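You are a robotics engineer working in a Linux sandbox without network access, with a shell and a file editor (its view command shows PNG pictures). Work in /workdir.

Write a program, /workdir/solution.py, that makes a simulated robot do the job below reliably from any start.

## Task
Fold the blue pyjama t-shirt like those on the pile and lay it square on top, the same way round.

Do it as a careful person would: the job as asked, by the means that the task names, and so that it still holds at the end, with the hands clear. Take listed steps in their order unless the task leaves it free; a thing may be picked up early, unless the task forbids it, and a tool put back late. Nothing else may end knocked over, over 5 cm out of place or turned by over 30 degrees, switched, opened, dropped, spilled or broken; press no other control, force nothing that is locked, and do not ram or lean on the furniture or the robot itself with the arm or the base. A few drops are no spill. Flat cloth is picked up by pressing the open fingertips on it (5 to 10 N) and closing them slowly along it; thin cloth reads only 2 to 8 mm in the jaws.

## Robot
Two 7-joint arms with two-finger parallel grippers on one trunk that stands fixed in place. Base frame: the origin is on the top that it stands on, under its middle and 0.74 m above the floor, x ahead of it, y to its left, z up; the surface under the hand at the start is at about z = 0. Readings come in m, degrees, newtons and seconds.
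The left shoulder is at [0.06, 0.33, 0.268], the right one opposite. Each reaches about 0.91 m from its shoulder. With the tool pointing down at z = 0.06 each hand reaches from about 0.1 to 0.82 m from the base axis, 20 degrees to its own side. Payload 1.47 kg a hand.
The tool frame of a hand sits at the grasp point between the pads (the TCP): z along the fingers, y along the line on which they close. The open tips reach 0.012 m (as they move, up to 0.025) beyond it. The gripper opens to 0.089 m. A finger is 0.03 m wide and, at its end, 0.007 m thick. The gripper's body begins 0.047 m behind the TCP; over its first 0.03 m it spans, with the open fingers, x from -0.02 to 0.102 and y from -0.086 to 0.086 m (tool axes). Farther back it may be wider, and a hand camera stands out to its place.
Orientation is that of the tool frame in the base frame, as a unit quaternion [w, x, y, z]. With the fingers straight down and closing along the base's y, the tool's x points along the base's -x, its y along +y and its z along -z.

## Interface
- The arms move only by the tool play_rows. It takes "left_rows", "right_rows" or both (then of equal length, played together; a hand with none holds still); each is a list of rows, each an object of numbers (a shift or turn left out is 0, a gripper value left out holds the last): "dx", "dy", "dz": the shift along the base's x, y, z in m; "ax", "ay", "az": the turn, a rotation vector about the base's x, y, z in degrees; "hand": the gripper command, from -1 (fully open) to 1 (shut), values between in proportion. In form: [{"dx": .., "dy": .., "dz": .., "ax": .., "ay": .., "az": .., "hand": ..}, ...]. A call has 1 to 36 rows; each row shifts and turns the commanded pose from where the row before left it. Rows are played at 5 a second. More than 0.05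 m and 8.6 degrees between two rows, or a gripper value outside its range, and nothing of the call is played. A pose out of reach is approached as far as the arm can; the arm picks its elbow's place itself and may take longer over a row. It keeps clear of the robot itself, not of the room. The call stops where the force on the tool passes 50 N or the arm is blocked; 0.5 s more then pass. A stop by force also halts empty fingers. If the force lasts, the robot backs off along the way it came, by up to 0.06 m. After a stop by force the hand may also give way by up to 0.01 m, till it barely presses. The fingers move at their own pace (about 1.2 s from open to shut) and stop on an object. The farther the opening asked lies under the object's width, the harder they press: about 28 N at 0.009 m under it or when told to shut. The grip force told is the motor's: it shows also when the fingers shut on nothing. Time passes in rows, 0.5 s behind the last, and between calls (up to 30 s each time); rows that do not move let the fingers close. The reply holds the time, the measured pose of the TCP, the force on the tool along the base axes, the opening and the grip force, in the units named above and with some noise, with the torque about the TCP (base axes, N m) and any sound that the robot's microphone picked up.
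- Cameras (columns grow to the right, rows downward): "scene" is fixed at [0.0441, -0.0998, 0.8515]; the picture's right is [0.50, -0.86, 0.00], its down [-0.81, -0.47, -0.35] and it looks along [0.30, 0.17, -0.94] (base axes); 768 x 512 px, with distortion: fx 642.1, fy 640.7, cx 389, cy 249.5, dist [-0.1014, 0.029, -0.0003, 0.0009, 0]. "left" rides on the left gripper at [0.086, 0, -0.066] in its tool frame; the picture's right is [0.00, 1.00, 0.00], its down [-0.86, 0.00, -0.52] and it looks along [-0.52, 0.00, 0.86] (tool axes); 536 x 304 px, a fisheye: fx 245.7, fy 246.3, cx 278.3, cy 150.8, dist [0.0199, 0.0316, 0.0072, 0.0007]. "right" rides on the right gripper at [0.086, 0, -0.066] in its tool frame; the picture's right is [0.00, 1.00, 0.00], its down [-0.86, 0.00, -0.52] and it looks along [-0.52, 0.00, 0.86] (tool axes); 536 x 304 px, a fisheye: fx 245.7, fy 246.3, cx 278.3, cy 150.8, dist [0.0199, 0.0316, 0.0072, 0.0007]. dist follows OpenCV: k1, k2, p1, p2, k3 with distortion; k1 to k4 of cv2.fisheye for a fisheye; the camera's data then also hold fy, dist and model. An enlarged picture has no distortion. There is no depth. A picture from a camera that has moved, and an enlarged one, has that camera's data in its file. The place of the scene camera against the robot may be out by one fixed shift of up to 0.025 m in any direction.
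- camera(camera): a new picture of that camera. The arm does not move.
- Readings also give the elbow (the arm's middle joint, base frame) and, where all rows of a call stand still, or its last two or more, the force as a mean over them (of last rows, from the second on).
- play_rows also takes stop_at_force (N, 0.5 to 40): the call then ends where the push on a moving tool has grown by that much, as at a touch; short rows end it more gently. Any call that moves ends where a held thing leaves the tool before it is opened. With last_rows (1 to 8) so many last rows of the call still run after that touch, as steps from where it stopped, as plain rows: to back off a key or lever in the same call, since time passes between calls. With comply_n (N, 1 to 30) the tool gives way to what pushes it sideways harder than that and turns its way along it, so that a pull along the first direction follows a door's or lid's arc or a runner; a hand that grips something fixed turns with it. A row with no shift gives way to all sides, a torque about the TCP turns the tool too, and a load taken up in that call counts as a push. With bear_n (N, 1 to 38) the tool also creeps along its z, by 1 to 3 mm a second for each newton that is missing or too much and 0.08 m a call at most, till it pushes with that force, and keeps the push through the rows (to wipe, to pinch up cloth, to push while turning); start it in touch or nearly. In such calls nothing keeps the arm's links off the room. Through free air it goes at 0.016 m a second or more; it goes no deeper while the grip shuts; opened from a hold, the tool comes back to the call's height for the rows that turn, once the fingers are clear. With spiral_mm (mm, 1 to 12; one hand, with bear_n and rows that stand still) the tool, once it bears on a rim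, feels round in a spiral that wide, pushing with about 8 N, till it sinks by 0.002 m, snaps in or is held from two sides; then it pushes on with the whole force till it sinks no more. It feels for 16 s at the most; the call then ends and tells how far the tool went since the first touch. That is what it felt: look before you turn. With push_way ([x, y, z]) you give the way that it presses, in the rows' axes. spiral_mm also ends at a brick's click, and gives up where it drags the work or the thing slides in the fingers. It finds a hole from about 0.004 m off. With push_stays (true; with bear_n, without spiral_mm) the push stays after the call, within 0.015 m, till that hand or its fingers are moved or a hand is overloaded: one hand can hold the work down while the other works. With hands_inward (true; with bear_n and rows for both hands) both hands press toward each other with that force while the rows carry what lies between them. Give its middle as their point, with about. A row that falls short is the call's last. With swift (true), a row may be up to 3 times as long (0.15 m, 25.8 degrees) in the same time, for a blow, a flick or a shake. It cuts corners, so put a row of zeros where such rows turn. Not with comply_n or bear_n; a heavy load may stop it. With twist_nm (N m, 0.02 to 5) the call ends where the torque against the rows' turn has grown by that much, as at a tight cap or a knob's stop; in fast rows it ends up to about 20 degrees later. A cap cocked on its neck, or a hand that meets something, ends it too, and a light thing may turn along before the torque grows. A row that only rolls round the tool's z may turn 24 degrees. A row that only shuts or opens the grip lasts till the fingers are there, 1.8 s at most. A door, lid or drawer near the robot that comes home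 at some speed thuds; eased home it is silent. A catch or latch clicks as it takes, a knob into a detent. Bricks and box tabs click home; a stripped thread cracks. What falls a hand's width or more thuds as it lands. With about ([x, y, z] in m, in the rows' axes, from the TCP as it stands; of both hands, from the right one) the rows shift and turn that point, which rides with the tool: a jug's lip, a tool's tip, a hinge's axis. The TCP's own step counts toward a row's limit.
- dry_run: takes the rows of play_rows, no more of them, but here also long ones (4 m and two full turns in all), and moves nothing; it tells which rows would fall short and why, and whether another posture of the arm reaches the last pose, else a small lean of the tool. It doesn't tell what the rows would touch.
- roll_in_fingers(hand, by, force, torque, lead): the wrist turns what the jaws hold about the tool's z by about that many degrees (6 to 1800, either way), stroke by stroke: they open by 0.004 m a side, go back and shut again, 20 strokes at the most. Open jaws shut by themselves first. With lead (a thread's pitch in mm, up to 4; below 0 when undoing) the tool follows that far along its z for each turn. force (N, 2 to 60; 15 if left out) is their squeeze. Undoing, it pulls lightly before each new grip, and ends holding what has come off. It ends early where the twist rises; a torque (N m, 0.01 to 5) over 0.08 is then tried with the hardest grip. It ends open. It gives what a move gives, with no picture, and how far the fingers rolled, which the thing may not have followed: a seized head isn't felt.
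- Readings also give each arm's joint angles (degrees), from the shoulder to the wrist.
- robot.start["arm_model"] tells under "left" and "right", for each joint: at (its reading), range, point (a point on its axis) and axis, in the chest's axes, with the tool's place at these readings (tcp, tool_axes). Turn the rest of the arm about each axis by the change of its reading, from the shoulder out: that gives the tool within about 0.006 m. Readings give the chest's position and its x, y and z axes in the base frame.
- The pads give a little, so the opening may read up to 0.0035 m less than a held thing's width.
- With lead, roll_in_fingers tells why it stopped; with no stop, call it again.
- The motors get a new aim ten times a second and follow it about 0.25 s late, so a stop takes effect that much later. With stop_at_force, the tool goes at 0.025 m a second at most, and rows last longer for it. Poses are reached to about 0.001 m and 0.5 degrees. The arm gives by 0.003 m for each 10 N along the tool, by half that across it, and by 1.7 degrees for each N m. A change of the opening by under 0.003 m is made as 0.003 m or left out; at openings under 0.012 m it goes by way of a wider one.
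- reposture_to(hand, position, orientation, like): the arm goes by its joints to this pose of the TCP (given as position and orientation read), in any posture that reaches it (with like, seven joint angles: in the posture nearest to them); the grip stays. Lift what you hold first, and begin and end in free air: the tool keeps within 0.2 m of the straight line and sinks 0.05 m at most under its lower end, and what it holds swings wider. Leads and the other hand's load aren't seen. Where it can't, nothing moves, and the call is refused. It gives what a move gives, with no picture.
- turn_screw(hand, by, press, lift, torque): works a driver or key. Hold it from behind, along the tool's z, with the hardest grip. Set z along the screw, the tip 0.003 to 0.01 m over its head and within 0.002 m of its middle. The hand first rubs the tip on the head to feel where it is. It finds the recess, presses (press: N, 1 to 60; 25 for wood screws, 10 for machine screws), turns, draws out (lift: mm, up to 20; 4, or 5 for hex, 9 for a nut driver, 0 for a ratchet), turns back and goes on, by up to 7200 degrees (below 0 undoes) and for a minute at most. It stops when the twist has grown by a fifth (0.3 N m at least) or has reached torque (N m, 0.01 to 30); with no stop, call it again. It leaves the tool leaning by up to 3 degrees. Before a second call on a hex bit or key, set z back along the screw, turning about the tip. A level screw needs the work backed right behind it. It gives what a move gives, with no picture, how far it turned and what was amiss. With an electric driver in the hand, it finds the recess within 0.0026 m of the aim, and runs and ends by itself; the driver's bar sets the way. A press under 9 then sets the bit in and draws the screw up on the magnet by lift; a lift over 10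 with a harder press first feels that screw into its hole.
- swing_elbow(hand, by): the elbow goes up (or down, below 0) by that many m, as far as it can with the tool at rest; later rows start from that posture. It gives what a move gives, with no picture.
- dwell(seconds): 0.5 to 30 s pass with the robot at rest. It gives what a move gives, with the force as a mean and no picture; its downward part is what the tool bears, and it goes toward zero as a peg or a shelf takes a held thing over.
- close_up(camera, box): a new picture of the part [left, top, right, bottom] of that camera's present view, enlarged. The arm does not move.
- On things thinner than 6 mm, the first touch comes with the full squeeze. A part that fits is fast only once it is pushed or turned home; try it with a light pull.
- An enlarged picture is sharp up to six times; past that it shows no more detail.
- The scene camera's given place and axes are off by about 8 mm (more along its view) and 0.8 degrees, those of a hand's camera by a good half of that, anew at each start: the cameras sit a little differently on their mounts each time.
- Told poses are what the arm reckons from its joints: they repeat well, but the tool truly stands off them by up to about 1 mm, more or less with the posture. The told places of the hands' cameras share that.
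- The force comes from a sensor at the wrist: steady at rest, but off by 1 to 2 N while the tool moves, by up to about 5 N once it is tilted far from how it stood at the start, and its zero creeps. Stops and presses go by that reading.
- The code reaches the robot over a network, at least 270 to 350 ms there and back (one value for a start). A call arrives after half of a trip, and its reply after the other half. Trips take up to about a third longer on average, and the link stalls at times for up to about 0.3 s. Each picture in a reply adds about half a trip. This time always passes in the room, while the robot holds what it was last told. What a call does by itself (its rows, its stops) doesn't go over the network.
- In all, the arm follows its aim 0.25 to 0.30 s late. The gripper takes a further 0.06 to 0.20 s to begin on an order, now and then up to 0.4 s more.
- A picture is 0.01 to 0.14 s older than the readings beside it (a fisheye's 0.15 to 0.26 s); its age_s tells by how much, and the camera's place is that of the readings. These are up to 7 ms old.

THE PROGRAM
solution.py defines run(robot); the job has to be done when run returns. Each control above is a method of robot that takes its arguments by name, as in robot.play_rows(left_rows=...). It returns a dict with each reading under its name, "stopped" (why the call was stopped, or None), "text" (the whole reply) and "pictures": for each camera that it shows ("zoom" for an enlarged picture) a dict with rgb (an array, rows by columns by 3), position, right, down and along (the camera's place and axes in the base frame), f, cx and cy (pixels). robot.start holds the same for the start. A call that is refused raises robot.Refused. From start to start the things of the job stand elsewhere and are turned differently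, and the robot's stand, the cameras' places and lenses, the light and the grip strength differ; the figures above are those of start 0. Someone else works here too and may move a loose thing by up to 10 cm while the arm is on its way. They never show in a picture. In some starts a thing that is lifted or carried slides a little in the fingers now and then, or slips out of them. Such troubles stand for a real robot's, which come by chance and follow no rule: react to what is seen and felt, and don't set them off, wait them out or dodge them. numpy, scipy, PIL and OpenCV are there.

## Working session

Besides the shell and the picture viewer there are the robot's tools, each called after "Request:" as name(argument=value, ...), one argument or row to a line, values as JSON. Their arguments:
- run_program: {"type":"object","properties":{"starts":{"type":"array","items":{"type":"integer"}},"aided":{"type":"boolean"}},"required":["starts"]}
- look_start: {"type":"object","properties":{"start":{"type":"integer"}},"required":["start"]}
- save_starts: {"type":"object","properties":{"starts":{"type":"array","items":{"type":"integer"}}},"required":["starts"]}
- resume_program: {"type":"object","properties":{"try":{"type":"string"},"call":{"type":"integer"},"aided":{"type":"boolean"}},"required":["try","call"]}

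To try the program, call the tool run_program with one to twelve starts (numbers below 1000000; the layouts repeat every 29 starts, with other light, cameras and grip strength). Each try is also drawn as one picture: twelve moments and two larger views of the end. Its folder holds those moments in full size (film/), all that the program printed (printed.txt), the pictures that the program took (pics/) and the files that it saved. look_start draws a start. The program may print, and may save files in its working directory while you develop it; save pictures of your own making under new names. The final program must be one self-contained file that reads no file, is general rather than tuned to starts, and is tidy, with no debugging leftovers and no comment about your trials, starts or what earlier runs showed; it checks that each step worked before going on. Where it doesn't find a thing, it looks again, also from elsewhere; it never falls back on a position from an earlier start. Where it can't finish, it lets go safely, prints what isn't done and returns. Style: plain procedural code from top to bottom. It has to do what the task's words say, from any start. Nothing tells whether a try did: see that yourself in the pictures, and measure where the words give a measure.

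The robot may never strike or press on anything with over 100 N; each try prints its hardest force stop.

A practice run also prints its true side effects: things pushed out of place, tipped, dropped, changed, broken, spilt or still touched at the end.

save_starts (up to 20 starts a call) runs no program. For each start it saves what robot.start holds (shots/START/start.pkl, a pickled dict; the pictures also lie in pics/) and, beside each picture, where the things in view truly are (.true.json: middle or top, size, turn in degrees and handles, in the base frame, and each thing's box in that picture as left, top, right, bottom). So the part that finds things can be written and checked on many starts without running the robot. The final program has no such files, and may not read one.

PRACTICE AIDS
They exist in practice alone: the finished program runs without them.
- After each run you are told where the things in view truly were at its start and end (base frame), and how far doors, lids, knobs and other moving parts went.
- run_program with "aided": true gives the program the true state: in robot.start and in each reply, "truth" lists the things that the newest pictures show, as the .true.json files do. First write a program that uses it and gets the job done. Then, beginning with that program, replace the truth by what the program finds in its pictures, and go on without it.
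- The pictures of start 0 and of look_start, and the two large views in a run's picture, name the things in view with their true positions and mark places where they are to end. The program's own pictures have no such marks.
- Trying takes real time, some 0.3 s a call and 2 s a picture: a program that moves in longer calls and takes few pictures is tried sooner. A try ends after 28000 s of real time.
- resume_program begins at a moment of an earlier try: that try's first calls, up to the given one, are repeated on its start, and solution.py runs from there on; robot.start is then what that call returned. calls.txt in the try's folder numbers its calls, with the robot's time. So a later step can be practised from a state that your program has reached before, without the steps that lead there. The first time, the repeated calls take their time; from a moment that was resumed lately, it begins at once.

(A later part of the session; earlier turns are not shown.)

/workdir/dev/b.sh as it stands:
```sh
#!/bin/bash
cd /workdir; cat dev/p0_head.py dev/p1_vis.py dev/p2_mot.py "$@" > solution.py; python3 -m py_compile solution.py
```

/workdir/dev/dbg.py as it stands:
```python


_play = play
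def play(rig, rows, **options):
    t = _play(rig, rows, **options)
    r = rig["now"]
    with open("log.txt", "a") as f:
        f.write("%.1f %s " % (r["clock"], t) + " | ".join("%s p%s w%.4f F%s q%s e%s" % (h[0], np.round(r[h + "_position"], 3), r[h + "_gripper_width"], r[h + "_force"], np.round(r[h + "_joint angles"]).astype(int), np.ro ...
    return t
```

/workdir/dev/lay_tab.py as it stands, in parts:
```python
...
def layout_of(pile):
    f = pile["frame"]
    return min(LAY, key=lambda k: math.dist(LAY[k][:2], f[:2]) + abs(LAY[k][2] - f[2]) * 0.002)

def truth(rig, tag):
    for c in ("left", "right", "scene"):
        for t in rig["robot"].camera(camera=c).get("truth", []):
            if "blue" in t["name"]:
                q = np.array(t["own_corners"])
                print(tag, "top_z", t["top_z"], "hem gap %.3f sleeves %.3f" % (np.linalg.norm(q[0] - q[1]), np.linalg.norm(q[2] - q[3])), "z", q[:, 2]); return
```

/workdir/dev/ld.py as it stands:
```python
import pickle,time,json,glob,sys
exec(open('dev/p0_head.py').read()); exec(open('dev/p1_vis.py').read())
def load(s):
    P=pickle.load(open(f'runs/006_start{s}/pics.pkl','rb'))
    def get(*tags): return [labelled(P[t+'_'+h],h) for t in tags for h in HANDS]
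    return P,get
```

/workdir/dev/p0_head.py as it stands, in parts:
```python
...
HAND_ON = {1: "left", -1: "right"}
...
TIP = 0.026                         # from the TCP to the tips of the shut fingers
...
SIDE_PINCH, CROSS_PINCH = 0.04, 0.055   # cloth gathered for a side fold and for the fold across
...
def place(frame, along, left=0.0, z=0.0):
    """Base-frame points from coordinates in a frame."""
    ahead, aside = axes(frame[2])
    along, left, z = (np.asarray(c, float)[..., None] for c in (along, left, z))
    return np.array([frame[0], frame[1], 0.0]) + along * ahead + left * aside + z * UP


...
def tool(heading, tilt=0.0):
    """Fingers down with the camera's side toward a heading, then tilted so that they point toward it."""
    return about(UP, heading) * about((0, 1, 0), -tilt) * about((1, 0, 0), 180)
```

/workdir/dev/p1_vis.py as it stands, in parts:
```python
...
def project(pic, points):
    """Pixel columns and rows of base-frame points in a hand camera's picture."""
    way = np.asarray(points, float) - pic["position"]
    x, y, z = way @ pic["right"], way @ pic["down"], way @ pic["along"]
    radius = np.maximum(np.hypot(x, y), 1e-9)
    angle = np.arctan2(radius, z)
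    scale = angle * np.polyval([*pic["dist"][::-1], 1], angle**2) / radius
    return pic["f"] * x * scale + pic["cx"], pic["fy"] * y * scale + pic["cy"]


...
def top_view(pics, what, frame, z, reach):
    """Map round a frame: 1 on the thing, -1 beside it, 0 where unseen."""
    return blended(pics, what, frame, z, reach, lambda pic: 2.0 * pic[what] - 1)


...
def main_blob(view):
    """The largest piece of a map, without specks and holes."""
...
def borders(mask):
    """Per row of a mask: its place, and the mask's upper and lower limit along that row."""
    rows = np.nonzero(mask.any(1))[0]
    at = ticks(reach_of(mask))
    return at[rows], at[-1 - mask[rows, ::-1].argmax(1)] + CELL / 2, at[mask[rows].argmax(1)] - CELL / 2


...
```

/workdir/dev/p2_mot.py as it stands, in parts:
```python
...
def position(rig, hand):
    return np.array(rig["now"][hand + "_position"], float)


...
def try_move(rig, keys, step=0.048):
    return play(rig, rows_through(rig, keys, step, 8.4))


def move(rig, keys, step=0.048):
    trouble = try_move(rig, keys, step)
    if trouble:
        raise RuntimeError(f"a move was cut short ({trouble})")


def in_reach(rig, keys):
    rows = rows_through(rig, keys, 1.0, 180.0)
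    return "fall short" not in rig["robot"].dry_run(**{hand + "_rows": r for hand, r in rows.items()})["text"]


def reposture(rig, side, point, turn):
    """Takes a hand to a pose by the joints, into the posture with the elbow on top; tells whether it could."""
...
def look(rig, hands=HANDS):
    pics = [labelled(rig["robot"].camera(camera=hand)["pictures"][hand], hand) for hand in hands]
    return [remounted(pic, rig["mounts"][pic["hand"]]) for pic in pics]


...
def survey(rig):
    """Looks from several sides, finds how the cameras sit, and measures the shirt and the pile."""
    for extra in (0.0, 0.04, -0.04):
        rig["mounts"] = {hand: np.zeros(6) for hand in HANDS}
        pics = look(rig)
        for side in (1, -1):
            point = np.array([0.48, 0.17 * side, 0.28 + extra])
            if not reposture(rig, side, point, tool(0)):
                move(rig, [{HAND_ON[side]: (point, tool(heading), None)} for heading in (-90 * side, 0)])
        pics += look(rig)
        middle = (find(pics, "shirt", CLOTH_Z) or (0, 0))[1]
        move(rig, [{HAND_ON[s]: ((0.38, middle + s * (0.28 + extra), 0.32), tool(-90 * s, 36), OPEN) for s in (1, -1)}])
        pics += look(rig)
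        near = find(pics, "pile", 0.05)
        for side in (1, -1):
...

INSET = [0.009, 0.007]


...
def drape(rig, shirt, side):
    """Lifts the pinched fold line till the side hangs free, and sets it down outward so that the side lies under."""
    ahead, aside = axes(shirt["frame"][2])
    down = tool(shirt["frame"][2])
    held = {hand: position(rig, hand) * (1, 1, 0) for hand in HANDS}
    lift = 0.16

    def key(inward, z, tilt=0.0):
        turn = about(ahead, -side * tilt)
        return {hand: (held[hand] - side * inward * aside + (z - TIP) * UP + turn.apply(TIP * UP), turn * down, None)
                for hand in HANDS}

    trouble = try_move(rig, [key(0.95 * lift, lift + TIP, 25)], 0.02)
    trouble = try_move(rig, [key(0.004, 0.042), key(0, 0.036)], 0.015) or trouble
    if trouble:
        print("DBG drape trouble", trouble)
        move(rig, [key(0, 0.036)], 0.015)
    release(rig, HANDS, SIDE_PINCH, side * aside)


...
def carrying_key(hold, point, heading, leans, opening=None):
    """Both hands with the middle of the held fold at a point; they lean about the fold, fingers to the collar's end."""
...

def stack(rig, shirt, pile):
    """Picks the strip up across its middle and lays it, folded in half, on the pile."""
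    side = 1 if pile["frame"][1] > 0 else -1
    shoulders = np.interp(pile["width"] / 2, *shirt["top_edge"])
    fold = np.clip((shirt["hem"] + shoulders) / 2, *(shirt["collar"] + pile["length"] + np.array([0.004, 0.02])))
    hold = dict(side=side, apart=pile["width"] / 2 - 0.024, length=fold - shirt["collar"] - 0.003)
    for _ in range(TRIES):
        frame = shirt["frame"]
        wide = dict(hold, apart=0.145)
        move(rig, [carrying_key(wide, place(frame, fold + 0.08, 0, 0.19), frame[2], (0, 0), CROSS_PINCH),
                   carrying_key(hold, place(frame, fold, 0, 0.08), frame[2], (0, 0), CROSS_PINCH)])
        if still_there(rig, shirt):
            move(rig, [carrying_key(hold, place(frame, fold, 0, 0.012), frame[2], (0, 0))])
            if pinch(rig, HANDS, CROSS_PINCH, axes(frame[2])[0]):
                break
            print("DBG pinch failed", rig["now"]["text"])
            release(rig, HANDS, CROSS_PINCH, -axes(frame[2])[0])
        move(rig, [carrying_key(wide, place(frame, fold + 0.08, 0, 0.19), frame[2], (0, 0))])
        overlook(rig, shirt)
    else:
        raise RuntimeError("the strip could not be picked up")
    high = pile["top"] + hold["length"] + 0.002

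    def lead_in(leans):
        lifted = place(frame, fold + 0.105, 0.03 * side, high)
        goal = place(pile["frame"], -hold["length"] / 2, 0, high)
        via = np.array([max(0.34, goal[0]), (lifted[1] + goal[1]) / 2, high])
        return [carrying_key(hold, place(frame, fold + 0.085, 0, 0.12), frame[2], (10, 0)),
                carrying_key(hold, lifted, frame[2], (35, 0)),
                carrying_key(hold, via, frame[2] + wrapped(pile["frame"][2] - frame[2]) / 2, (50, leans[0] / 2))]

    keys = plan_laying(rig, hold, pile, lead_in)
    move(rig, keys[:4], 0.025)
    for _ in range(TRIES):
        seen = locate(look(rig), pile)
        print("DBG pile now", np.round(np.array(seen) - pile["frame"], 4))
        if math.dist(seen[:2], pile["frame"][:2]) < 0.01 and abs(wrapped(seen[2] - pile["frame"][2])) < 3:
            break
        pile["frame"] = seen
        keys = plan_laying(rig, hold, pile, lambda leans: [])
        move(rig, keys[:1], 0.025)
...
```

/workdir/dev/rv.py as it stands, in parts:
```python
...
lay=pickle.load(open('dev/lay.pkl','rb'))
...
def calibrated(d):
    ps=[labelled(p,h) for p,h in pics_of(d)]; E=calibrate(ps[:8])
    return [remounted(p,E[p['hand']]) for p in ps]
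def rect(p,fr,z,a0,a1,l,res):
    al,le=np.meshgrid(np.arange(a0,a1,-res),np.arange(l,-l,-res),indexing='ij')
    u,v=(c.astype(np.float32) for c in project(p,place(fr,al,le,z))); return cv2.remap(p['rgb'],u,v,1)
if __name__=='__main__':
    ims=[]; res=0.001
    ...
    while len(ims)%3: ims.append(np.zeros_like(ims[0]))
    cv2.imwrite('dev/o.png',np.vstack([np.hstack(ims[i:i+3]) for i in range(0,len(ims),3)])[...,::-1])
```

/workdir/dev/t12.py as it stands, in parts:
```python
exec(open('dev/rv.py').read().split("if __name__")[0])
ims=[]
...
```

```bash
cd /workdir
cat > dev/rv2.py <<'E'
exec(open('dev/rv.py').read().split("if __name__")[0])
ims=[]; res=0.001
for s in map(int,sys.argv[2:]):
    d='runs/%03d_start%d'%(int(sys.argv[1]),s); ps=calibrated(d); fr=lay[s%29]
    L=[p for p in ps if p['hand']=='left' and p['position'][2]>0.38 and p['n']>40][:2]
    a,b=(rect(p,fr,0.068,.145,-.145,.125,res)[:290,:250] for p in L)
    im=np.hstack([a[:,:125],b[:,125:]])
    cv2.rectangle(im,(int((.125-.0945)/res),int((.145-.1145)/res)),(int((.125+.0945)/res),int((.145+.1145)/res)),(255,0,0),1); cv2.putText(im,str(s),(4,16),0,0.6,(255,0,0),2)
    side=[p for p in ps if p['hand']=='right'][-1]['rgb'][0:190,150:400]
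    ims.append(np.vstack([im,side]))
while len(ims)%6: ims.append(np.zeros_like(ims[0]))
cv2.imwrite('dev/o.png',np.vstack([np.hstack(ims[i:i+6]) for i in range(0,len(ims),6)])[...,::-1])
E
python3 dev/rv2.py 9 0 4 1 5 13 2 18 26 3 19 27; cut -d' ' -f1- runs/009_start20/log.txt | sed 's/F\[[^]]*\]//g' | tail -9 | cut -c1-330; for s in 0 4 1 5 13 2 18 26 3 19 27; do sed 's/F\[[^]]*\]//g' runs/009_start$s/log.txt | awk -F'|' '{print $2}' | tail -8 | head -3 | grep -o 'q\[[^]]*\]' | tr '\n' ' '; echo; done
```

```text
73.6 None l p[ 0.117 -0.117  0.036] w0.0047  q[ 84  16  -2 133   0  32  86] e[0.07 0.2  0.54] | r p[ 0.5   -0.093  0.036] w0.0047  q[ 53  25 -25 121  18  37  12] e[ 0.18 -0.21  0.51]
75.5 None l p[ 0.119 -0.137  0.106] w0.0402  q[ 84  10  -1 126   0  44  86] e[0.07 0.23 0.55] | r p[ 0.501 -0.113  0.106] w0.0402  q[ 54  15 -29 122  10  45  16] e[ 0.15 -0.25  0.54]
78.4 None l p[0.436 0.116 0.26 ] w0.0889  q[ 60  -9 -29 120  -5  68  37] e[0.08 0.34 0.56] | r p[ 0.454 -0.182  0.261] w0.0889  q[ 53 -12 -30 123  -7  68  23] e[ 0.07 -0.36  0.56]
86.0 None l p[0.304 0.021 0.105] w0.0550  q[ 59  -3  -8 142   0  41 145] e[0.09 0.3  0.56] | r p[ 0.31  -0.109  0.105] w0.0550  q[ 87 -49 -84 170 -16  15 -72] e[ 0.1  -0.55  0.46]
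88.9 None l p[0.303 0.021 0.038] w0.0550  q[ 59   7  -7 145   2  27 144] e[0.11 0.26 0.55] | r p[ 0.311 -0.107  0.037] w0.0550  q[ 108  -47 -108  168  -16    1  -82] e[ 0.18 -0.53  0.45]
90.9 None l p[0.304 0.021 0.026] w0.0554  q[ 58   9  -6 145   3  25 143] e[0.12 0.25 0.55] | r p[ 0.311 -0.107  0.03 ] w0.0554  q[ 110  -48 -111  168  -16   -1  -83] e[ 0.19 -0.53  0.45]
94.6 None l p[0.329 0.02  0.029] w0.0070  q[ 56  11  -7 142   4  26 139] e[0.12 0.24 0.55] | r p[ 0.336 -0.106  0.032] w0.0066  q[ 112  -49 -110  163  -16    3  -83] e[ 0.19 -0.53  0.45]
102.1 None l p[0.275 0.385 0.306] w0.0066  q[ 16  -9 -27 117  -2 120  93] e[0.07 0.35 0.56] | r p[0.299 0.254 0.312] w0.0066  q[175 -62 -91  94 -17  52 -16] e[ 0.32 -0.3   0.41]
105.3 right hand out of reach, approached as far as the arm can: row 4 (row 4: joint 1 at its end (1 is at the shoulder); short by 0.003 m and 0.0 degrees) l p[0.283 0.384 0.266] w0.0066  q[ 15  -7 -27 122  -2 113  92] e[0.08 0.35 0.56] | r p[0.304 0.255 0.272] w0.0066  q[176 -66 -92  96 -22  49 -17] e[ 0.33 -0.3   0.38]
q[ 111  -49 -110  164  -14    3  -84] q[109  16 -43 106  79  30 -40] q[ 90  40 -41 105 105  36 -84] 
q[ 111  -49 -110  163  -14    3  -84] q[ 89  31 -45  85  77  84 -60] q[ 65  69 -39  49  87  74 -79] 
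q[ 111  -49 -110  163  -12    4  -86] q[ 96  31 -42  85  80  61 -47] q[ 76  61 -40  67  92  56 -74] 
q[ 113  -49 -110  164  -13    1  -84] q[ 98  25 -46  94  77  72 -58] q[ 75  59 -39  69  89  67 -83] 
q[ 111  -49 -110  163  -15    3  -84] q[109  15 -47 106  76  52 -52] q[ 86  48 -43  92  96  55 -86] 
q[ 112  -49 -110  163  -14    4  -84] q[110  16 -49 107  78  42 -47] q[ 87  45 -46  99 100  49 -85] 
q[ 111  -49 -110  164  -16    2  -82] q[ 84  40 -42  70  81  86 -56] q[ 69  72 -39  43  87  61 -84] 
q[ 110  -49 -110  164  -14    4  -85] q[ 97  20 -44  99  75  64 -56] q[ 74  53 -38  79  90  62 -86] 
q[ 111  -49 -110  163  -14    4  -85] q[103  22 -42  98  78  47 -45] q[ 84  49 -39  89  97  48 -82] 
q[ 111  -49 -110  163  -15    4  -84] q[176 -31 -98 115  22  21 -21] q[ 175  -77 -107   98  -64   26    1] 
q[ 111  -50 -110  162  -15    5  -85] q[117  17 -42 106  79  27 -38] q[ 99  40 -42 106 108  34 -84] 
```

View /workdir/dev/o.png

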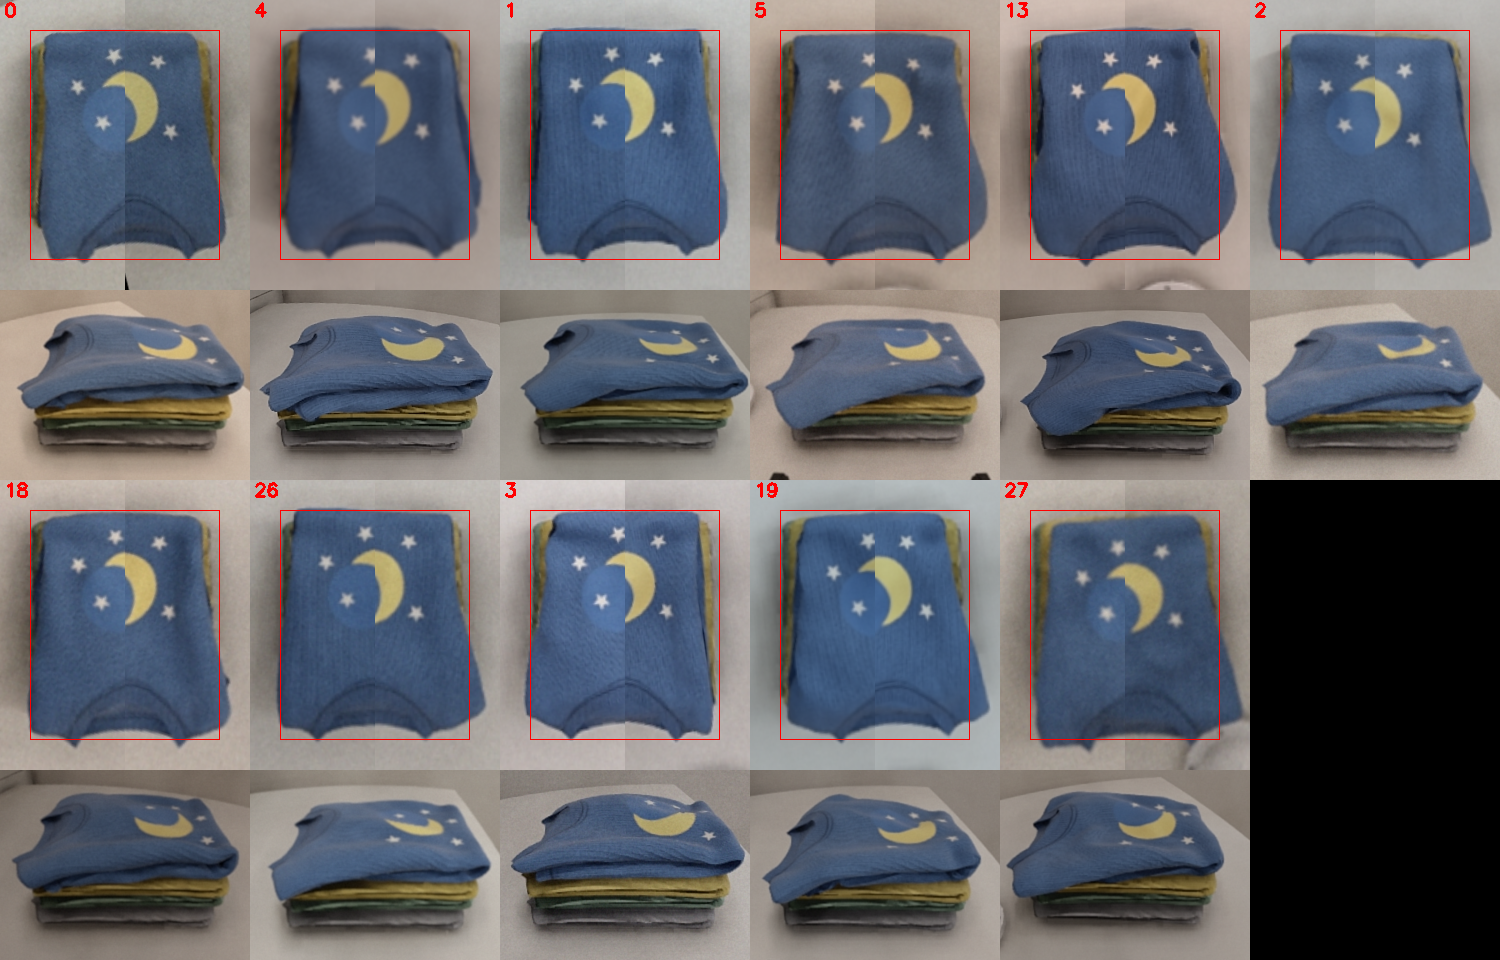

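```bash
cd /workdir; grep -o 'e\[[^]]*\]' runs/009_start*/log.txt | sed 's/e\[ */ /' | awk '{print $2,$1}' | sort -g | head -4; python3 - <<'E'
p='dev/p2_mot.py'; s=open(p).read()
s=s.replace('''INSET = [0.009, 0.007]
''','''INSET = [0.0, -0.0055]
PAR = dict(lift=0.15, tilt=0, order=(1, -1), carry=0.025)
''')
s=s.replace("    lift = 0.16\n",'    lift = PAR["lift"]\n').replace("lift + TIP, 25)",'lift + TIP, PAR["tilt"])').replace("        for side in (1, -1):\n            fold_side",'        for side in PAR["order"]:\n            fold_side')
s=s.replace("move(rig, keys[:4], 0.025)",'move(rig, keys[:2], 0.025); HOOK(rig, "lifted"); move(rig, keys[2:4], PAR["carry"]); HOOK(rig, "over")')
s=s.replace("def stack(","def HOOK(rig, tag):\n    pass\n\n\ndef stack(")
s=s.replace('''        move(rig, [carrying_key(wide, place(frame, fold + 0.08, 0, 0.19), frame[2], (0, 0), CROSS_PINCH),
                   carrying_key(hold, place(frame, fold, 0, 0.08), frame[2], (0, 0), CROSS_PINCH)])
''','''        ready = carrying_key(wide, place(frame, fold + 0.1, 0, 0.17), frame[2], (0, 0), CROSS_PINCH)
        move(rig, [ready])
        for arm in (1, -1):
            reposture(rig, arm, *ready[HAND_ON[arm]][:2])
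        move(rig, [carrying_key(hold, place(frame, fold, 0, 0.08), frame[2], (0, 0), CROSS_PINCH)])
''')
s=s.replace('''        move(rig, [carrying_key(wide, place(frame, fold + 0.08, 0, 0.19), frame[2], (0, 0))])
''','''        move(rig, [ready])
''')
a=s.index('def move(rig'); b=s.index('def in_reach')
s=s[:a]+'''def keys_left(rig, keys, origin):
    """The keys not yet passed by hands that set out from an origin."""
    def stacked(key):
        return np.concatenate([origin[hand] if key[hand][0] is None else key[hand][0] for hand in origin])

    now = np.concatenate([position(rig, hand) for hand in origin])
    points = [np.concatenate(list(origin.values()))] + [stacked(key) for key in keys]
    detours = [math.dist(a, now) + math.dist(now, b) - math.dist(a, b) for a, b in zip(points, points[1:])]
    return keys[int(np.argmin(detours)):]


def move(rig, keys, step=0.048):
    """Takes the hands through the keys; an arm that falls short raises its elbow and goes on."""
    for _ in range(3):
        origin = {hand: position(rig, hand) for hand in keys[0]}
        trouble = try_move(rig, keys, step)
        if not trouble:
            return
        print("DBG trouble", trouble)
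        if rig["now"]["stopped"]:
            break
        keys = keys_left(rig, keys, origin)
        rig["now"] = rig["robot"].swing_elbow(hand=trouble.split()[0], by=0.15)
    raise RuntimeError(f"a move was cut short ({trouble})")


'''+s[b:]
open(p,'w').write(s)
E
cat > dev/x1.py <<'E'

_survey = survey
def survey(rig):
    shirt, pile = _survey(rig)
    pile["width"] = 0.178
    v = layout_of(pile) % 6
    hem, sh, par = [(.0945, .0945, {}), (.089, .0945, {}), (.089, .0945, dict(tilt=25)), (.092, .098, dict(lift=.145)), (.089, .0945, dict(order=(-1, 1))), (.092, .0945, dict(lift=.135, tilt=25))][v]
    INSET[:] = .089 - hem, .089 - sh; PAR.update(par)
    print("V", v, hem, sh, par)
    return shirt, pile

HOOK = truth
_stack = stack
def stack(rig, shirt, pile):
    a, l, r = borders(main_blob(top_view(look(rig), "shirt", shirt["frame"], 0.01, 0.34)))
    print("strip", np.round(np.interp(shirt["hem"] - np.arange(.02, .42, .096), a, l - r), 3)); truth(rig, "strip")
    _stack(rig, shirt, pile)

_inspect = inspect
def inspect(rig, pile):
    _inspect(rig, pile)
    f = pile["frame"]
    move(rig, [{"left": (position(rig, "left") + (0.03, 0.2, 0), None, None)}])
    try_move(rig, [{"right": (place(f, 0, -0.22, 0.1), tool(f[2] + 90, 75), None)}])
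    truth(rig, "end"); look(rig, ["right"])

_print = print
def print(*a, **k):
    with open("out.txt", "a") as f: _print(*a, file=f)
    if str(a[0]).startswith("Not"): _print(*a)
E
dev/b.sh dev/dbg.py dev/lay_tab.py dev/x1.py
```

```text
-0.05 runs/009_start13/log.txt:
-0.05 runs/009_start13/log.txt:
-0.05 runs/009_start19/log.txt:
-0.05 runs/009_start19/log.txt:
```

Request:
run_program(
  starts=[0,12,1,13,2,20,3,21,4,22,5,17],
  aided=true,
)

```text
start 0: the program ran to its end; ended at 125 s after 69 calls; force stops 0; side effects: none; picture: runs/010_start0/film.png
truly, at the start (base frame, m): blue pyjama t-shirt middle [0.284, -0.05, 0.002], its own corners (two of the hem, then the upper outer ends) [[0.526, -0.2, 0.002], [0.503, 0.132, 0.002], [0.152, 0.193, 0.003], [0.187, -0.31, 0.003]], the middle of its top edge [0.081, -0.065, 0.002], 100% lying open; folded yellow t-shirt middle [0.368, 0.332, 0.052], turned 65.0 degrees; folded green t-shirt middle [0.369, 0.337, 0.031], turned 66.0 degrees; folded grey t-shirt middle [0.362, 0.332, 0.01], turned 64.0 degrees
truly, at the end (base frame, m): blue pyjama t-shirt middle [0.375, 0.325, 0.074], its own corners (two of the hem, then the upper outer ends) [[0.266, 0.308, 0.072], [0.307, 0.411, 0.07], [0.346, 0.332, 0.067], [0.327, 0.364, 0.079]], the middle of its top edge [0.272, 0.375, 0.064], 31% lying open; folded yellow t-shirt middle [0.368, 0.332, 0.052], turned 65.0 degrees; folded green t-shirt middle [0.369, 0.337, 0.031], turned 66.0 degrees; folded grey t-shirt middle [0.362, 0.332, 0.01], turned 64.0 degrees

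start 12: the program ran to its end; ended at 130 s after 71 calls; force stops 0; side effects: none; picture: runs/010_start12/film.png
truly, at the start (base frame, m): blue pyjama t-shirt middle [0.284, -0.05, 0.002], its own corners (two of the hem, then the upper outer ends) [[0.526, -0.2, 0.002], [0.503, 0.132, 0.002], [0.152, 0.193, 0.003], [0.187, -0.31, 0.003]], the middle of its top edge [0.081, -0.065, 0.002], 100% lying open; folded yellow t-shirt middle [0.302, 0.351, 0.052], turned 120.0 degrees; folded green t-shirt middle [0.296, 0.359, 0.031], turned 121.0 degrees; folded grey t-shirt middle [0.294, 0.351, 0.01], turned 118.0 degrees
truly, at the end (base frame, m): blue pyjama t-shirt middle [0.312, 0.354, 0.074], its own corners (two of the hem, then the upper outer ends) [[0.271, 0.234, 0.07], [0.231, 0.354, 0.079], [0.271, 0.321, 0.075], [0.255, 0.336, 0.079]], the middle of its top edge [0.215, 0.295, 0.064], 31% lying open; folded yellow t-shirt middle [0.302, 0.351, 0.052], turned 120.0 degrees; folded green t-shirt middle [0.296, 0.359, 0.031], turned 121.0 degrees; folded grey t-shirt middle [0.294, 0.351, 0.01], turned 118.0 degrees

start 1: the program ran to its end; ended at 122 s after 69 calls; force stops 0; side effects: none; picture: runs/010_start1/film.png
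truly, at the start (base frame, m): blue pyjama t-shirt middle [0.284, -0.05, 0.002], its own corners (two of the hem, then the upper outer ends) [[0.526, -0.2, 0.002], [0.503, 0.132, 0.002], [0.152, 0.193, 0.003], [0.187, -0.31, 0.003]], the middle of its top edge [0.081, -0.065, 0.002], 100% lying open; folded yellow t-shirt middle [0.34, 0.421, 0.052], turned 88.0 degrees; folded green t-shirt middle [0.337, 0.429, 0.031], turned 89.0 degrees; folded grey t-shirt middle [0.331, 0.425, 0.01], turned 86.0 degrees
truly, at the end (base frame, m): blue pyjama t-shirt middle [0.353, 0.418, 0.075], its own corners (two of the hem, then the upper outer ends) [[0.257, 0.355, 0.07], [0.272, 0.462, 0.082], [0.298, 0.408, 0.068], [0.29, 0.424, 0.07]], the middle of its top edge [0.239, 0.425, 0.064], 30% lying open; folded yellow t-shirt middle [0.34, 0.421, 0.052], turned 88.0 degrees; folded green t-shirt middle [0.337, 0.429, 0.031], turned 89.0 degrees; folded grey t-shirt middle [0.331, 0.425, 0.01], turned 86.0 degrees

start 13: the program ran to its end; ended at 130 s after 69 calls; force stops 0; side effects: none; picture: runs/010_start13/film.png
truly, at the start (base frame, m): blue pyjama t-shirt middle [0.284, -0.05, 0.002], its own corners (two of the hem, then the upper outer ends) [[0.526, -0.2, 0.002], [0.503, 0.132, 0.002], [0.152, 0.193, 0.003], [0.187, -0.31, 0.003]], the middle of its top edge [0.081, -0.065, 0.002], 100% lying open; folded yellow t-shirt middle [0.304, 0.353, 0.052], turned 86.0 degrees; folded green t-shirt middle [0.301, 0.362, 0.031], turned 87.0 degrees; folded grey t-shirt middle [0.296, 0.359, 0.01], turned 85.0 degrees
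truly, at the end (base frame, m): blue pyjama t-shirt middle [0.312, 0.351, 0.075], its own corners (two of the hem, then the upper outer ends) [[0.211, 0.295, 0.068], [0.224, 0.405, 0.072], [0.27, 0.362, 0.08], [0.247, 0.34, 0.068]], the middle of its top edge [0.202, 0.353, 0.064], 30% lying open; folded yellow t-shirt middle [0.304, 0.353, 0.052], turned 86.0 degrees; folded green t-shirt middle [0.301, 0.362, 0.031], turned 87.0 degrees; folded grey t-shirt middle [0.296, 0.359, 0.01], turned 85.0 degrees

start 2: the program ran to its end; ended at 130 s after 69 calls; force stops 0; side effects: none; picture: runs/010_start2/film.png
truly, at the start (base frame, m): blue pyjama t-shirt middle [0.284, -0.05, 0.002], its own corners (two of the hem, then the upper outer ends) [[0.526, -0.2, 0.002], [0.503, 0.132, 0.002], [0.152, 0.193, 0.003], [0.187, -0.31, 0.003]], the middle of its top edge [0.081, -0.065, 0.002], 100% lying open; folded yellow t-shirt middle [0.366, 0.33, 0.052], turned 74.0 degrees; folded green t-shirt middle [0.365, 0.342, 0.031], turned 75.0 degrees; folded grey t-shirt middle [0.358, 0.336, 0.01], turned 73.0 degrees
truly, at the end (base frame, m): blue pyjama t-shirt middle [0.371, 0.332, 0.075], its own corners (two of the hem, then the upper outer ends) [[0.272, 0.317, 0.073], [0.296, 0.407, 0.068], [0.317, 0.322, 0.067], [0.314, 0.367, 0.079]], the middle of its top edge [0.259, 0.36, 0.064], 30% lying open; folded yellow t-shirt middle [0.366, 0.33, 0.052], turned 74.0 degrees; folded green t-shirt middle [0.365, 0.342, 0.031], turned 75.0 degrees; folded grey t-shirt middle [0.358, 0.336, 0.01], turned 73.0 degrees

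start 20: the program ran to its end; ended at 132 s after 69 calls; force stops 0; side effects: none; picture: runs/010_start20/film.png
truly, at the start (base frame, m): blue pyjama t-shirt middle [0.284, -0.05, 0.002], its own corners (two of the hem, then the upper outer ends) [[0.526, -0.2, 0.002], [0.503, 0.132, 0.002], [0.152, 0.193, 0.003], [0.187, -0.31, 0.003]], the middle of its top edge [0.081, -0.065, 0.002], 100% lying open; folded yellow t-shirt middle [0.383, 0.34, 0.052], turned 102.0 degrees; folded green t-shirt middle [0.376, 0.341, 0.031], turned 103.0 degrees; folded grey t-shirt middle [0.372, 0.334, 0.01], turned 100.0 degrees
truly, at the end (base frame, m): blue pyjama t-shirt middle [0.39, 0.341, 0.076], its own corners (two of the hem, then the upper outer ends) [[0.302, 0.26, 0.066], [0.294, 0.361, 0.078], [0.352, 0.318, 0.067], [0.33, 0.346, 0.084]], the middle of its top edge [0.28, 0.314, 0.064], 29% lying open; folded yellow t-shirt middle [0.383, 0.34, 0.052], turned 102.0 degrees; folded green t-shirt middle [0.376, 0.341, 0.031], turned 103.0 degrees; folded grey t-shirt middle [0.372, 0.334, 0.01], turned 100.0 degrees

start 3: the program ran to its end; ended at 128 s after 69 calls; force stops 0; side effects: none; picture: runs/010_start3/film.png
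truly, at the start (base frame, m): blue pyjama t-shirt middle [0.284, -0.05, 0.002], its own corners (two of the hem, then the upper outer ends) [[0.526, -0.2, 0.002], [0.503, 0.132, 0.002], [0.152, 0.193, 0.003], [0.187, -0.31, 0.003]], the middle of its top edge [0.081, -0.065, 0.002], 100% lying open; folded yellow t-shirt middle [0.335, 0.382, 0.052], turned 80.0 degrees; folded green t-shirt middle [0.333, 0.396, 0.031], turned 81.0 degrees; folded grey t-shirt middle [0.327, 0.39, 0.01], turned 78.0 degrees
truly, at the end (base frame, m): blue pyjama t-shirt middle [0.347, 0.382, 0.075], its own corners (two of the hem, then the upper outer ends) [[0.238, 0.341, 0.069], [0.269, 0.458, 0.069], [0.29, 0.39, 0.069], [0.295, 0.404, 0.075]], the middle of its top edge [0.232, 0.396, 0.064], 31% lying open; folded yellow t-shirt middle [0.335, 0.382, 0.052], turned 80.0 degrees; folded green t-shirt middle [0.333, 0.396, 0.031], turned 81.0 degrees; folded grey t-shirt middle [0.327, 0.39, 0.01], turned 78.0 degrees

start 21: the program ran to its end; ended at 129 s after 69 calls; force stops 0; side effects: none; picture: runs/010_start21/film.png
truly, at the start (base frame, m): blue pyjama t-shirt middle [0.284, -0.05, 0.002], its own corners (two of the hem, then the upper outer ends) [[0.526, -0.2, 0.002], [0.503, 0.132, 0.002], [0.152, 0.193, 0.003], [0.187, -0.31, 0.003]], the middle of its top edge [0.081, -0.065, 0.002], 100% lying open; folded yellow t-shirt middle [0.333, 0.383, 0.052], turned 78.0 degrees; folded green t-shirt middle [0.332, 0.397, 0.031], turned 79.0 degrees; folded grey t-shirt middle [0.326, 0.391, 0.01], turned 76.0 degrees
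truly, at the end (base frame, m): blue pyjama t-shirt middle [0.342, 0.382, 0.076], its own corners (two of the hem, then the upper outer ends) [[0.24, 0.339, 0.073], [0.286, 0.44, 0.087], [0.296, 0.399, 0.067], [0.279, 0.398, 0.075]], the middle of its top edge [0.235, 0.41, 0.064], 30% lying open; folded yellow t-shirt middle [0.334, 0.383, 0.052], turned 78.0 degrees; folded green t-shirt middle [0.332, 0.397, 0.031], turned 79.0 degrees; folded grey t-shirt middle [0.326, 0.391, 0.01], turned 76.0 degrees

start 4: the program ran to its end; ended at 25 s after 13 calls; force stops 0; side effects: none; picture: runs/010_start4/film.png
truly, at the start (base frame, m): blue pyjama t-shirt middle [0.284, -0.05, 0.002], its own corners (two of the hem, then the upper outer ends) [[0.526, -0.2, 0.002], [0.503, 0.132, 0.002], [0.152, 0.193, 0.003], [0.187, -0.31, 0.003]], the middle of its top edge [0.081, -0.065, 0.002], 100% lying open; folded yellow t-shirt middle [0.329, 0.38, 0.052], turned 105.0 degrees; folded green t-shirt middle [0.322, 0.383, 0.031], turned 106.0 degrees; folded grey t-shirt middle [0.318, 0.374, 0.01], turned 104.0 degrees
truly, at the end (base frame, m): blue pyjama t-shirt middle [0.284, -0.05, 0.002], its own corners (two of the hem, then the upper outer ends) [[0.526, -0.2, 0.002], [0.503, 0.132, 0.002], [0.152, 0.193, 0.003], [0.187, -0.31, 0.003]], the middle of its top edge [0.081, -0.065, 0.002], 100% lying open; folded yellow t-shirt middle [0.329, 0.38, 0.052], turned 105.0 degrees; folded green t-shirt middle [0.322, 0.383, 0.031], turned 106.0 degrees; folded grey t-shirt middle [0.318, 0.374, 0.01], turned 104.0 degrees
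Not done: a move was cut short (stopped in row 6 (left hand): the arm was blocked (upper arm on something outside); the commanded pose is now the measured one)

start 22: the program ran to its end; ended at 23 s after 13 calls; force stops 0; side effects: none; picture: runs/010_start22/film.png
truly, at the start (base frame, m): blue pyjama t-shirt middle [0.284, -0.05, 0.002], its own corners (two of the hem, then the upper outer ends) [[0.526, -0.2, 0.002], [0.503, 0.132, 0.002], [0.152, 0.193, 0.003], [0.187, -0.31, 0.003]], the middle of its top edge [0.081, -0.065, 0.002], 100% lying open
truly, at the end (base frame, m): blue pyjama t-shirt middle [0.284, -0.05, 0.002], its own corners (two of the hem, then the upper outer ends) [[0.526, -0.2, 0.002], [0.503, 0.132, 0.002], [0.152, 0.193, 0.003], [0.187, -0.31, 0.003]], the middle of its top edge [0.081, -0.065, 0.002], 100% lying open; folded yellow t-shirt middle [0.329, 0.43, 0.052], turned 65.0 degrees; folded green t-shirt middle [0.33, 0.435, 0.031], turned 66.0 degrees; folded grey t-shirt middle [0.323, 0.43, 0.01], turned 63.0 degrees
Not done: a move was cut short (stopped in row 6 (left hand): the arm was blocked (upper arm on something outside); the commanded pose is now the measured one)

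start 5: the program ran to its end; ended at 132 s after 69 calls; force stops 0; side effects: none; picture: runs/010_start5/film.png
truly, at the start (base frame, m): blue pyjama t-shirt middle [0.284, -0.05, 0.002], its own corners (two of the hem, then the upper outer ends) [[0.526, -0.2, 0.002], [0.503, 0.132, 0.002], [0.152, 0.193, 0.003], [0.187, -0.31, 0.003]], the middle of its top edge [0.081, -0.065, 0.002], 100% lying open; folded yellow t-shirt middle [0.304, 0.38, 0.052], turned 100.0 degrees; folded green t-shirt middle [0.298, 0.381, 0.031], turned 101.0 degrees; folded grey t-shirt middle [0.293, 0.374, 0.01], turned 98.0 degrees
truly, at the end (base frame, m): blue pyjama t-shirt middle [0.313, 0.379, 0.075], its own corners (two of the hem, then the upper outer ends) [[0.231, 0.315, 0.069], [0.215, 0.409, 0.07], [0.27, 0.388, 0.069], [0.263, 0.366, 0.072]], the middle of its top edge [0.2, 0.354, 0.065], 30% lying open; folded yellow t-shirt middle [0.304, 0.38, 0.052], turned 100.0 degrees; folded green t-shirt middle [0.298, 0.381, 0.031], turned 101.0 degrees; folded grey t-shirt middle [0.293, 0.374, 0.01], turned 98.0 degrees

start 17: the program ran to its end; ended at 131 s after 69 calls; force stops 0; side effects: none; picture: runs/010_start17/film.png
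truly, at the start (base frame, m): blue pyjama t-shirt middle [0.284, -0.05, 0.002], its own corners (two of the hem, then the upper outer ends) [[0.526, -0.2, 0.002], [0.503, 0.132, 0.002], [0.152, 0.193, 0.003], [0.187, -0.31, 0.003]], the middle of its top edge [0.081, -0.065, 0.002], 100% lying open; folded yellow t-shirt middle [0.277, 0.426, 0.052], turned 82.0 degrees; folded green t-shirt middle [0.274, 0.438, 0.031], turned 83.0 degrees; folded grey t-shirt middle [0.268, 0.435, 0.01], turned 80.0 degrees
truly, at the end (base frame, m): blue pyjama t-shirt middle [0.285, 0.421, 0.075], its own corners (two of the hem, then the upper outer ends) [[0.179, 0.36, 0.068], [0.207, 0.458, 0.078], [0.234, 0.459, 0.075], [0.234, 0.435, 0.068]], the middle of its top edge [0.177, 0.424, 0.064], 28% lying open; folded yellow t-shirt middle [0.277, 0.426, 0.052], turned 82.0 degrees; folded green t-shirt middle [0.274, 0.438, 0.031], turned 83.0 degrees; folded grey t-shirt middle [0.268, 0.435, 0.01], turned 80.0 degrees
```

```bash
cd /workdir
for s in 0 12 1 13 2 20 3 21 5 17; do echo "== $s $(grep -h '^V' runs/010_start$s/out.txt) minelb $(grep -o 'e\[[^]]*\]' runs/010_start$s/log.txt | sed 's/e\[ *//' | sort -g | head -1)"; grep -h 'strip\|lifted\|over\|end\|box\|trouble\|doubt\|refused' runs/010_start$s/out.txt | sed 's/ z \[.*//; s/pile 0.*//; s/DBG box//' | tr '\n' ';'; echo; done; python3 dev/rv2.py 10 0 12 1 13 2 20 3 21 5 17
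```

```text
== 0 V 0 0.0945 0.0945 {} minelb -0.05 -0.44  0.52]
strip [0.184 0.18  0.18  0.184 0.183];strip top_z 0.028 hem gap 0.112 sleeves 0.079;lifted top_z 0.31 hem gap 0.112 sleeves 0.048;over top_z 0.31 hem gap 0.105 sleeves 0.043; {'near': -0.121, 'far': 0.113, 'width': 0.198, 'middle': -0.005, 'turn': 0.851, 'juts': 0.011} ;end top_z 0.095 hem gap 0.111 sleeves 0.039;
== 12 V 0 0.0945 0.0945 {} minelb -0.06  0.32  0.54]
strip [0.183 0.182 0.182 0.18  0.184];strip top_z 0.023 hem gap 0.092 sleeves 0.076;lifted top_z 0.31 hem gap 0.121 sleeves 0.038;over top_z 0.31 hem gap 0.109 sleeves 0.032; {'near': -0.121, 'far': 0.113, 'width': 0.204, 'middle': -0.003, 'turn': 1.172, 'juts': 0.01} ;end top_z 0.101 hem gap 0.127 sleeves 0.022;
== 1 V 1 0.089 0.0945 {} minelb -0.04  0.44  0.53]
strip [0.182 0.184 0.182 0.18  0.186];strip top_z 0.023 hem gap 0.060 sleeves 0.089;lifted top_z 0.312 hem gap 0.103 sleeves 0.043;over top_z 0.313 hem gap 0.092 sleeves 0.030; {'near': -0.121, 'far': 0.115, 'width': 0.194, 'middle': -0.002, 'turn': 2.706, 'juts': 0.015} ;end top_z 0.102 hem gap 0.109 sleeves 0.018;
== 13 V 1 0.089 0.0945 {} minelb -0.05  0.43  0.53]
strip [0.182 0.184 0.181 0.184 0.184];strip top_z 0.029 hem gap 0.064 sleeves 0.020;lifted top_z 0.31 hem gap 0.094 sleeves 0.040;over top_z 0.31 hem gap 0.089 sleeves 0.041; {'near': -0.121, 'far': 0.113, 'width': 0.2, 'middle': -0.004, 'turn': 2.804, 'juts': 0.011} ;end top_z 0.098 hem gap 0.111 sleeves 0.034;
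== 2 V 2 0.089 0.0945 {'tilt': 25} minelb -0.05 -0.47  0.51]
strip [0.176 0.178 0.178 0.177 0.18 ];strip top_z 0.024 hem gap 0.059 sleeves 0.082;lifted top_z 0.311 hem gap 0.085 sleeves 0.054;over top_z 0.309 hem gap 0.086 sleeves 0.049; {'near': -0.127, 'far': 0.109, 'width': 0.188, 'middle': 0.001, 'turn': -0.564, 'juts': 0.015} ;end top_z 0.095 hem gap 0.093 sleeves 0.047;
== 20 V 2 0.089 0.0945 {'tilt': 25} minelb -0.05 -0.44  0.52]
strip [0.174 0.171 0.172 0.176 0.184];strip top_z 0.024 hem gap 0.045 sleeves 0.080;lifted top_z 0.311 hem gap 0.092 sleeves 0.060;over top_z 0.313 hem gap 0.092 sleeves 0.049; {'near': -0.121, 'far': 0.111, 'width': 0.186, 'middle': 0.001, 'turn': 1.108, 'juts': 0.016} ;end top_z 0.099 hem gap 0.102 sleeves 0.039;
== 3 V 3 0.092 0.098 {'lift': 0.145} minelb -0.05 -0.44  0.52]
strip [0.19  0.186 0.187 0.19  0.193];strip top_z 0.023 hem gap 0.073 sleeves 0.049;lifted top_z 0.314 hem gap 0.111 sleeves 0.021;over top_z 0.314 hem gap 0.104 sleeves 0.020; {'near': -0.121, 'far': 0.115, 'width': 0.198, 'middle': 0.003, 'turn': -0.43, 'juts': 0.013} ;end top_z 0.101 hem gap 0.121 sleeves 0.016;
== 21 V 3 0.092 0.098 {'lift': 0.145} minelb -0.05 -0.44  0.52]
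strip [0.18  0.183 0.182 0.186 0.192];strip top_z 0.022 hem gap 0.079 sleeves 0.063;lifted top_z 0.309 hem gap 0.093 sleeves 0.013;over top_z 0.307 hem gap 0.093 sleeves 0.019; {'near': -0.121, 'far': 0.113, 'width': 0.2, 'middle': 0.001, 'turn': 1.794, 'juts': 0.014} ;end top_z 0.099 hem gap 0.112 sleeves 0.019;
== 5 V 5 0.092 0.0945 {'lift': 0.135, 'tilt': 25} minelb -0.05 -0.44  0.52]
strip [0.18  0.18  0.176 0.178 0.18 ];strip top_z 0.029 hem gap 0.089 sleeves 0.036;lifted top_z 0.31 hem gap 0.098 sleeves 0.028;over top_z 0.307 hem gap 0.085 sleeves 0.030; {'near': -0.123, 'far': 0.111, 'width': 0.192, 'middle': -0.004, 'turn': 3.124, 'juts': 0.014} ;end top_z 0.097 hem gap 0.095 sleeves 0.023;
== 17 V 5 0.092 0.0945 {'lift': 0.135, 'tilt': 25} minelb -0.05 -0.44  0.52]
strip [0.182 0.182 0.18  0.18  0.182];strip top_z 0.029 hem gap 0.059 sleeves 0.049;lifted top_z 0.311 hem gap 0.088 sleeves 0.030;over top_z 0.311 hem gap 0.090 sleeves 0.029; {'near': -0.121, 'far': 0.113, 'width': 0.194, 'middle': -0.006, 'turn': 4.694, 'juts': 0.015} ;end top_z 0.1 hem gap 0.102 sleeves 0.025;
```

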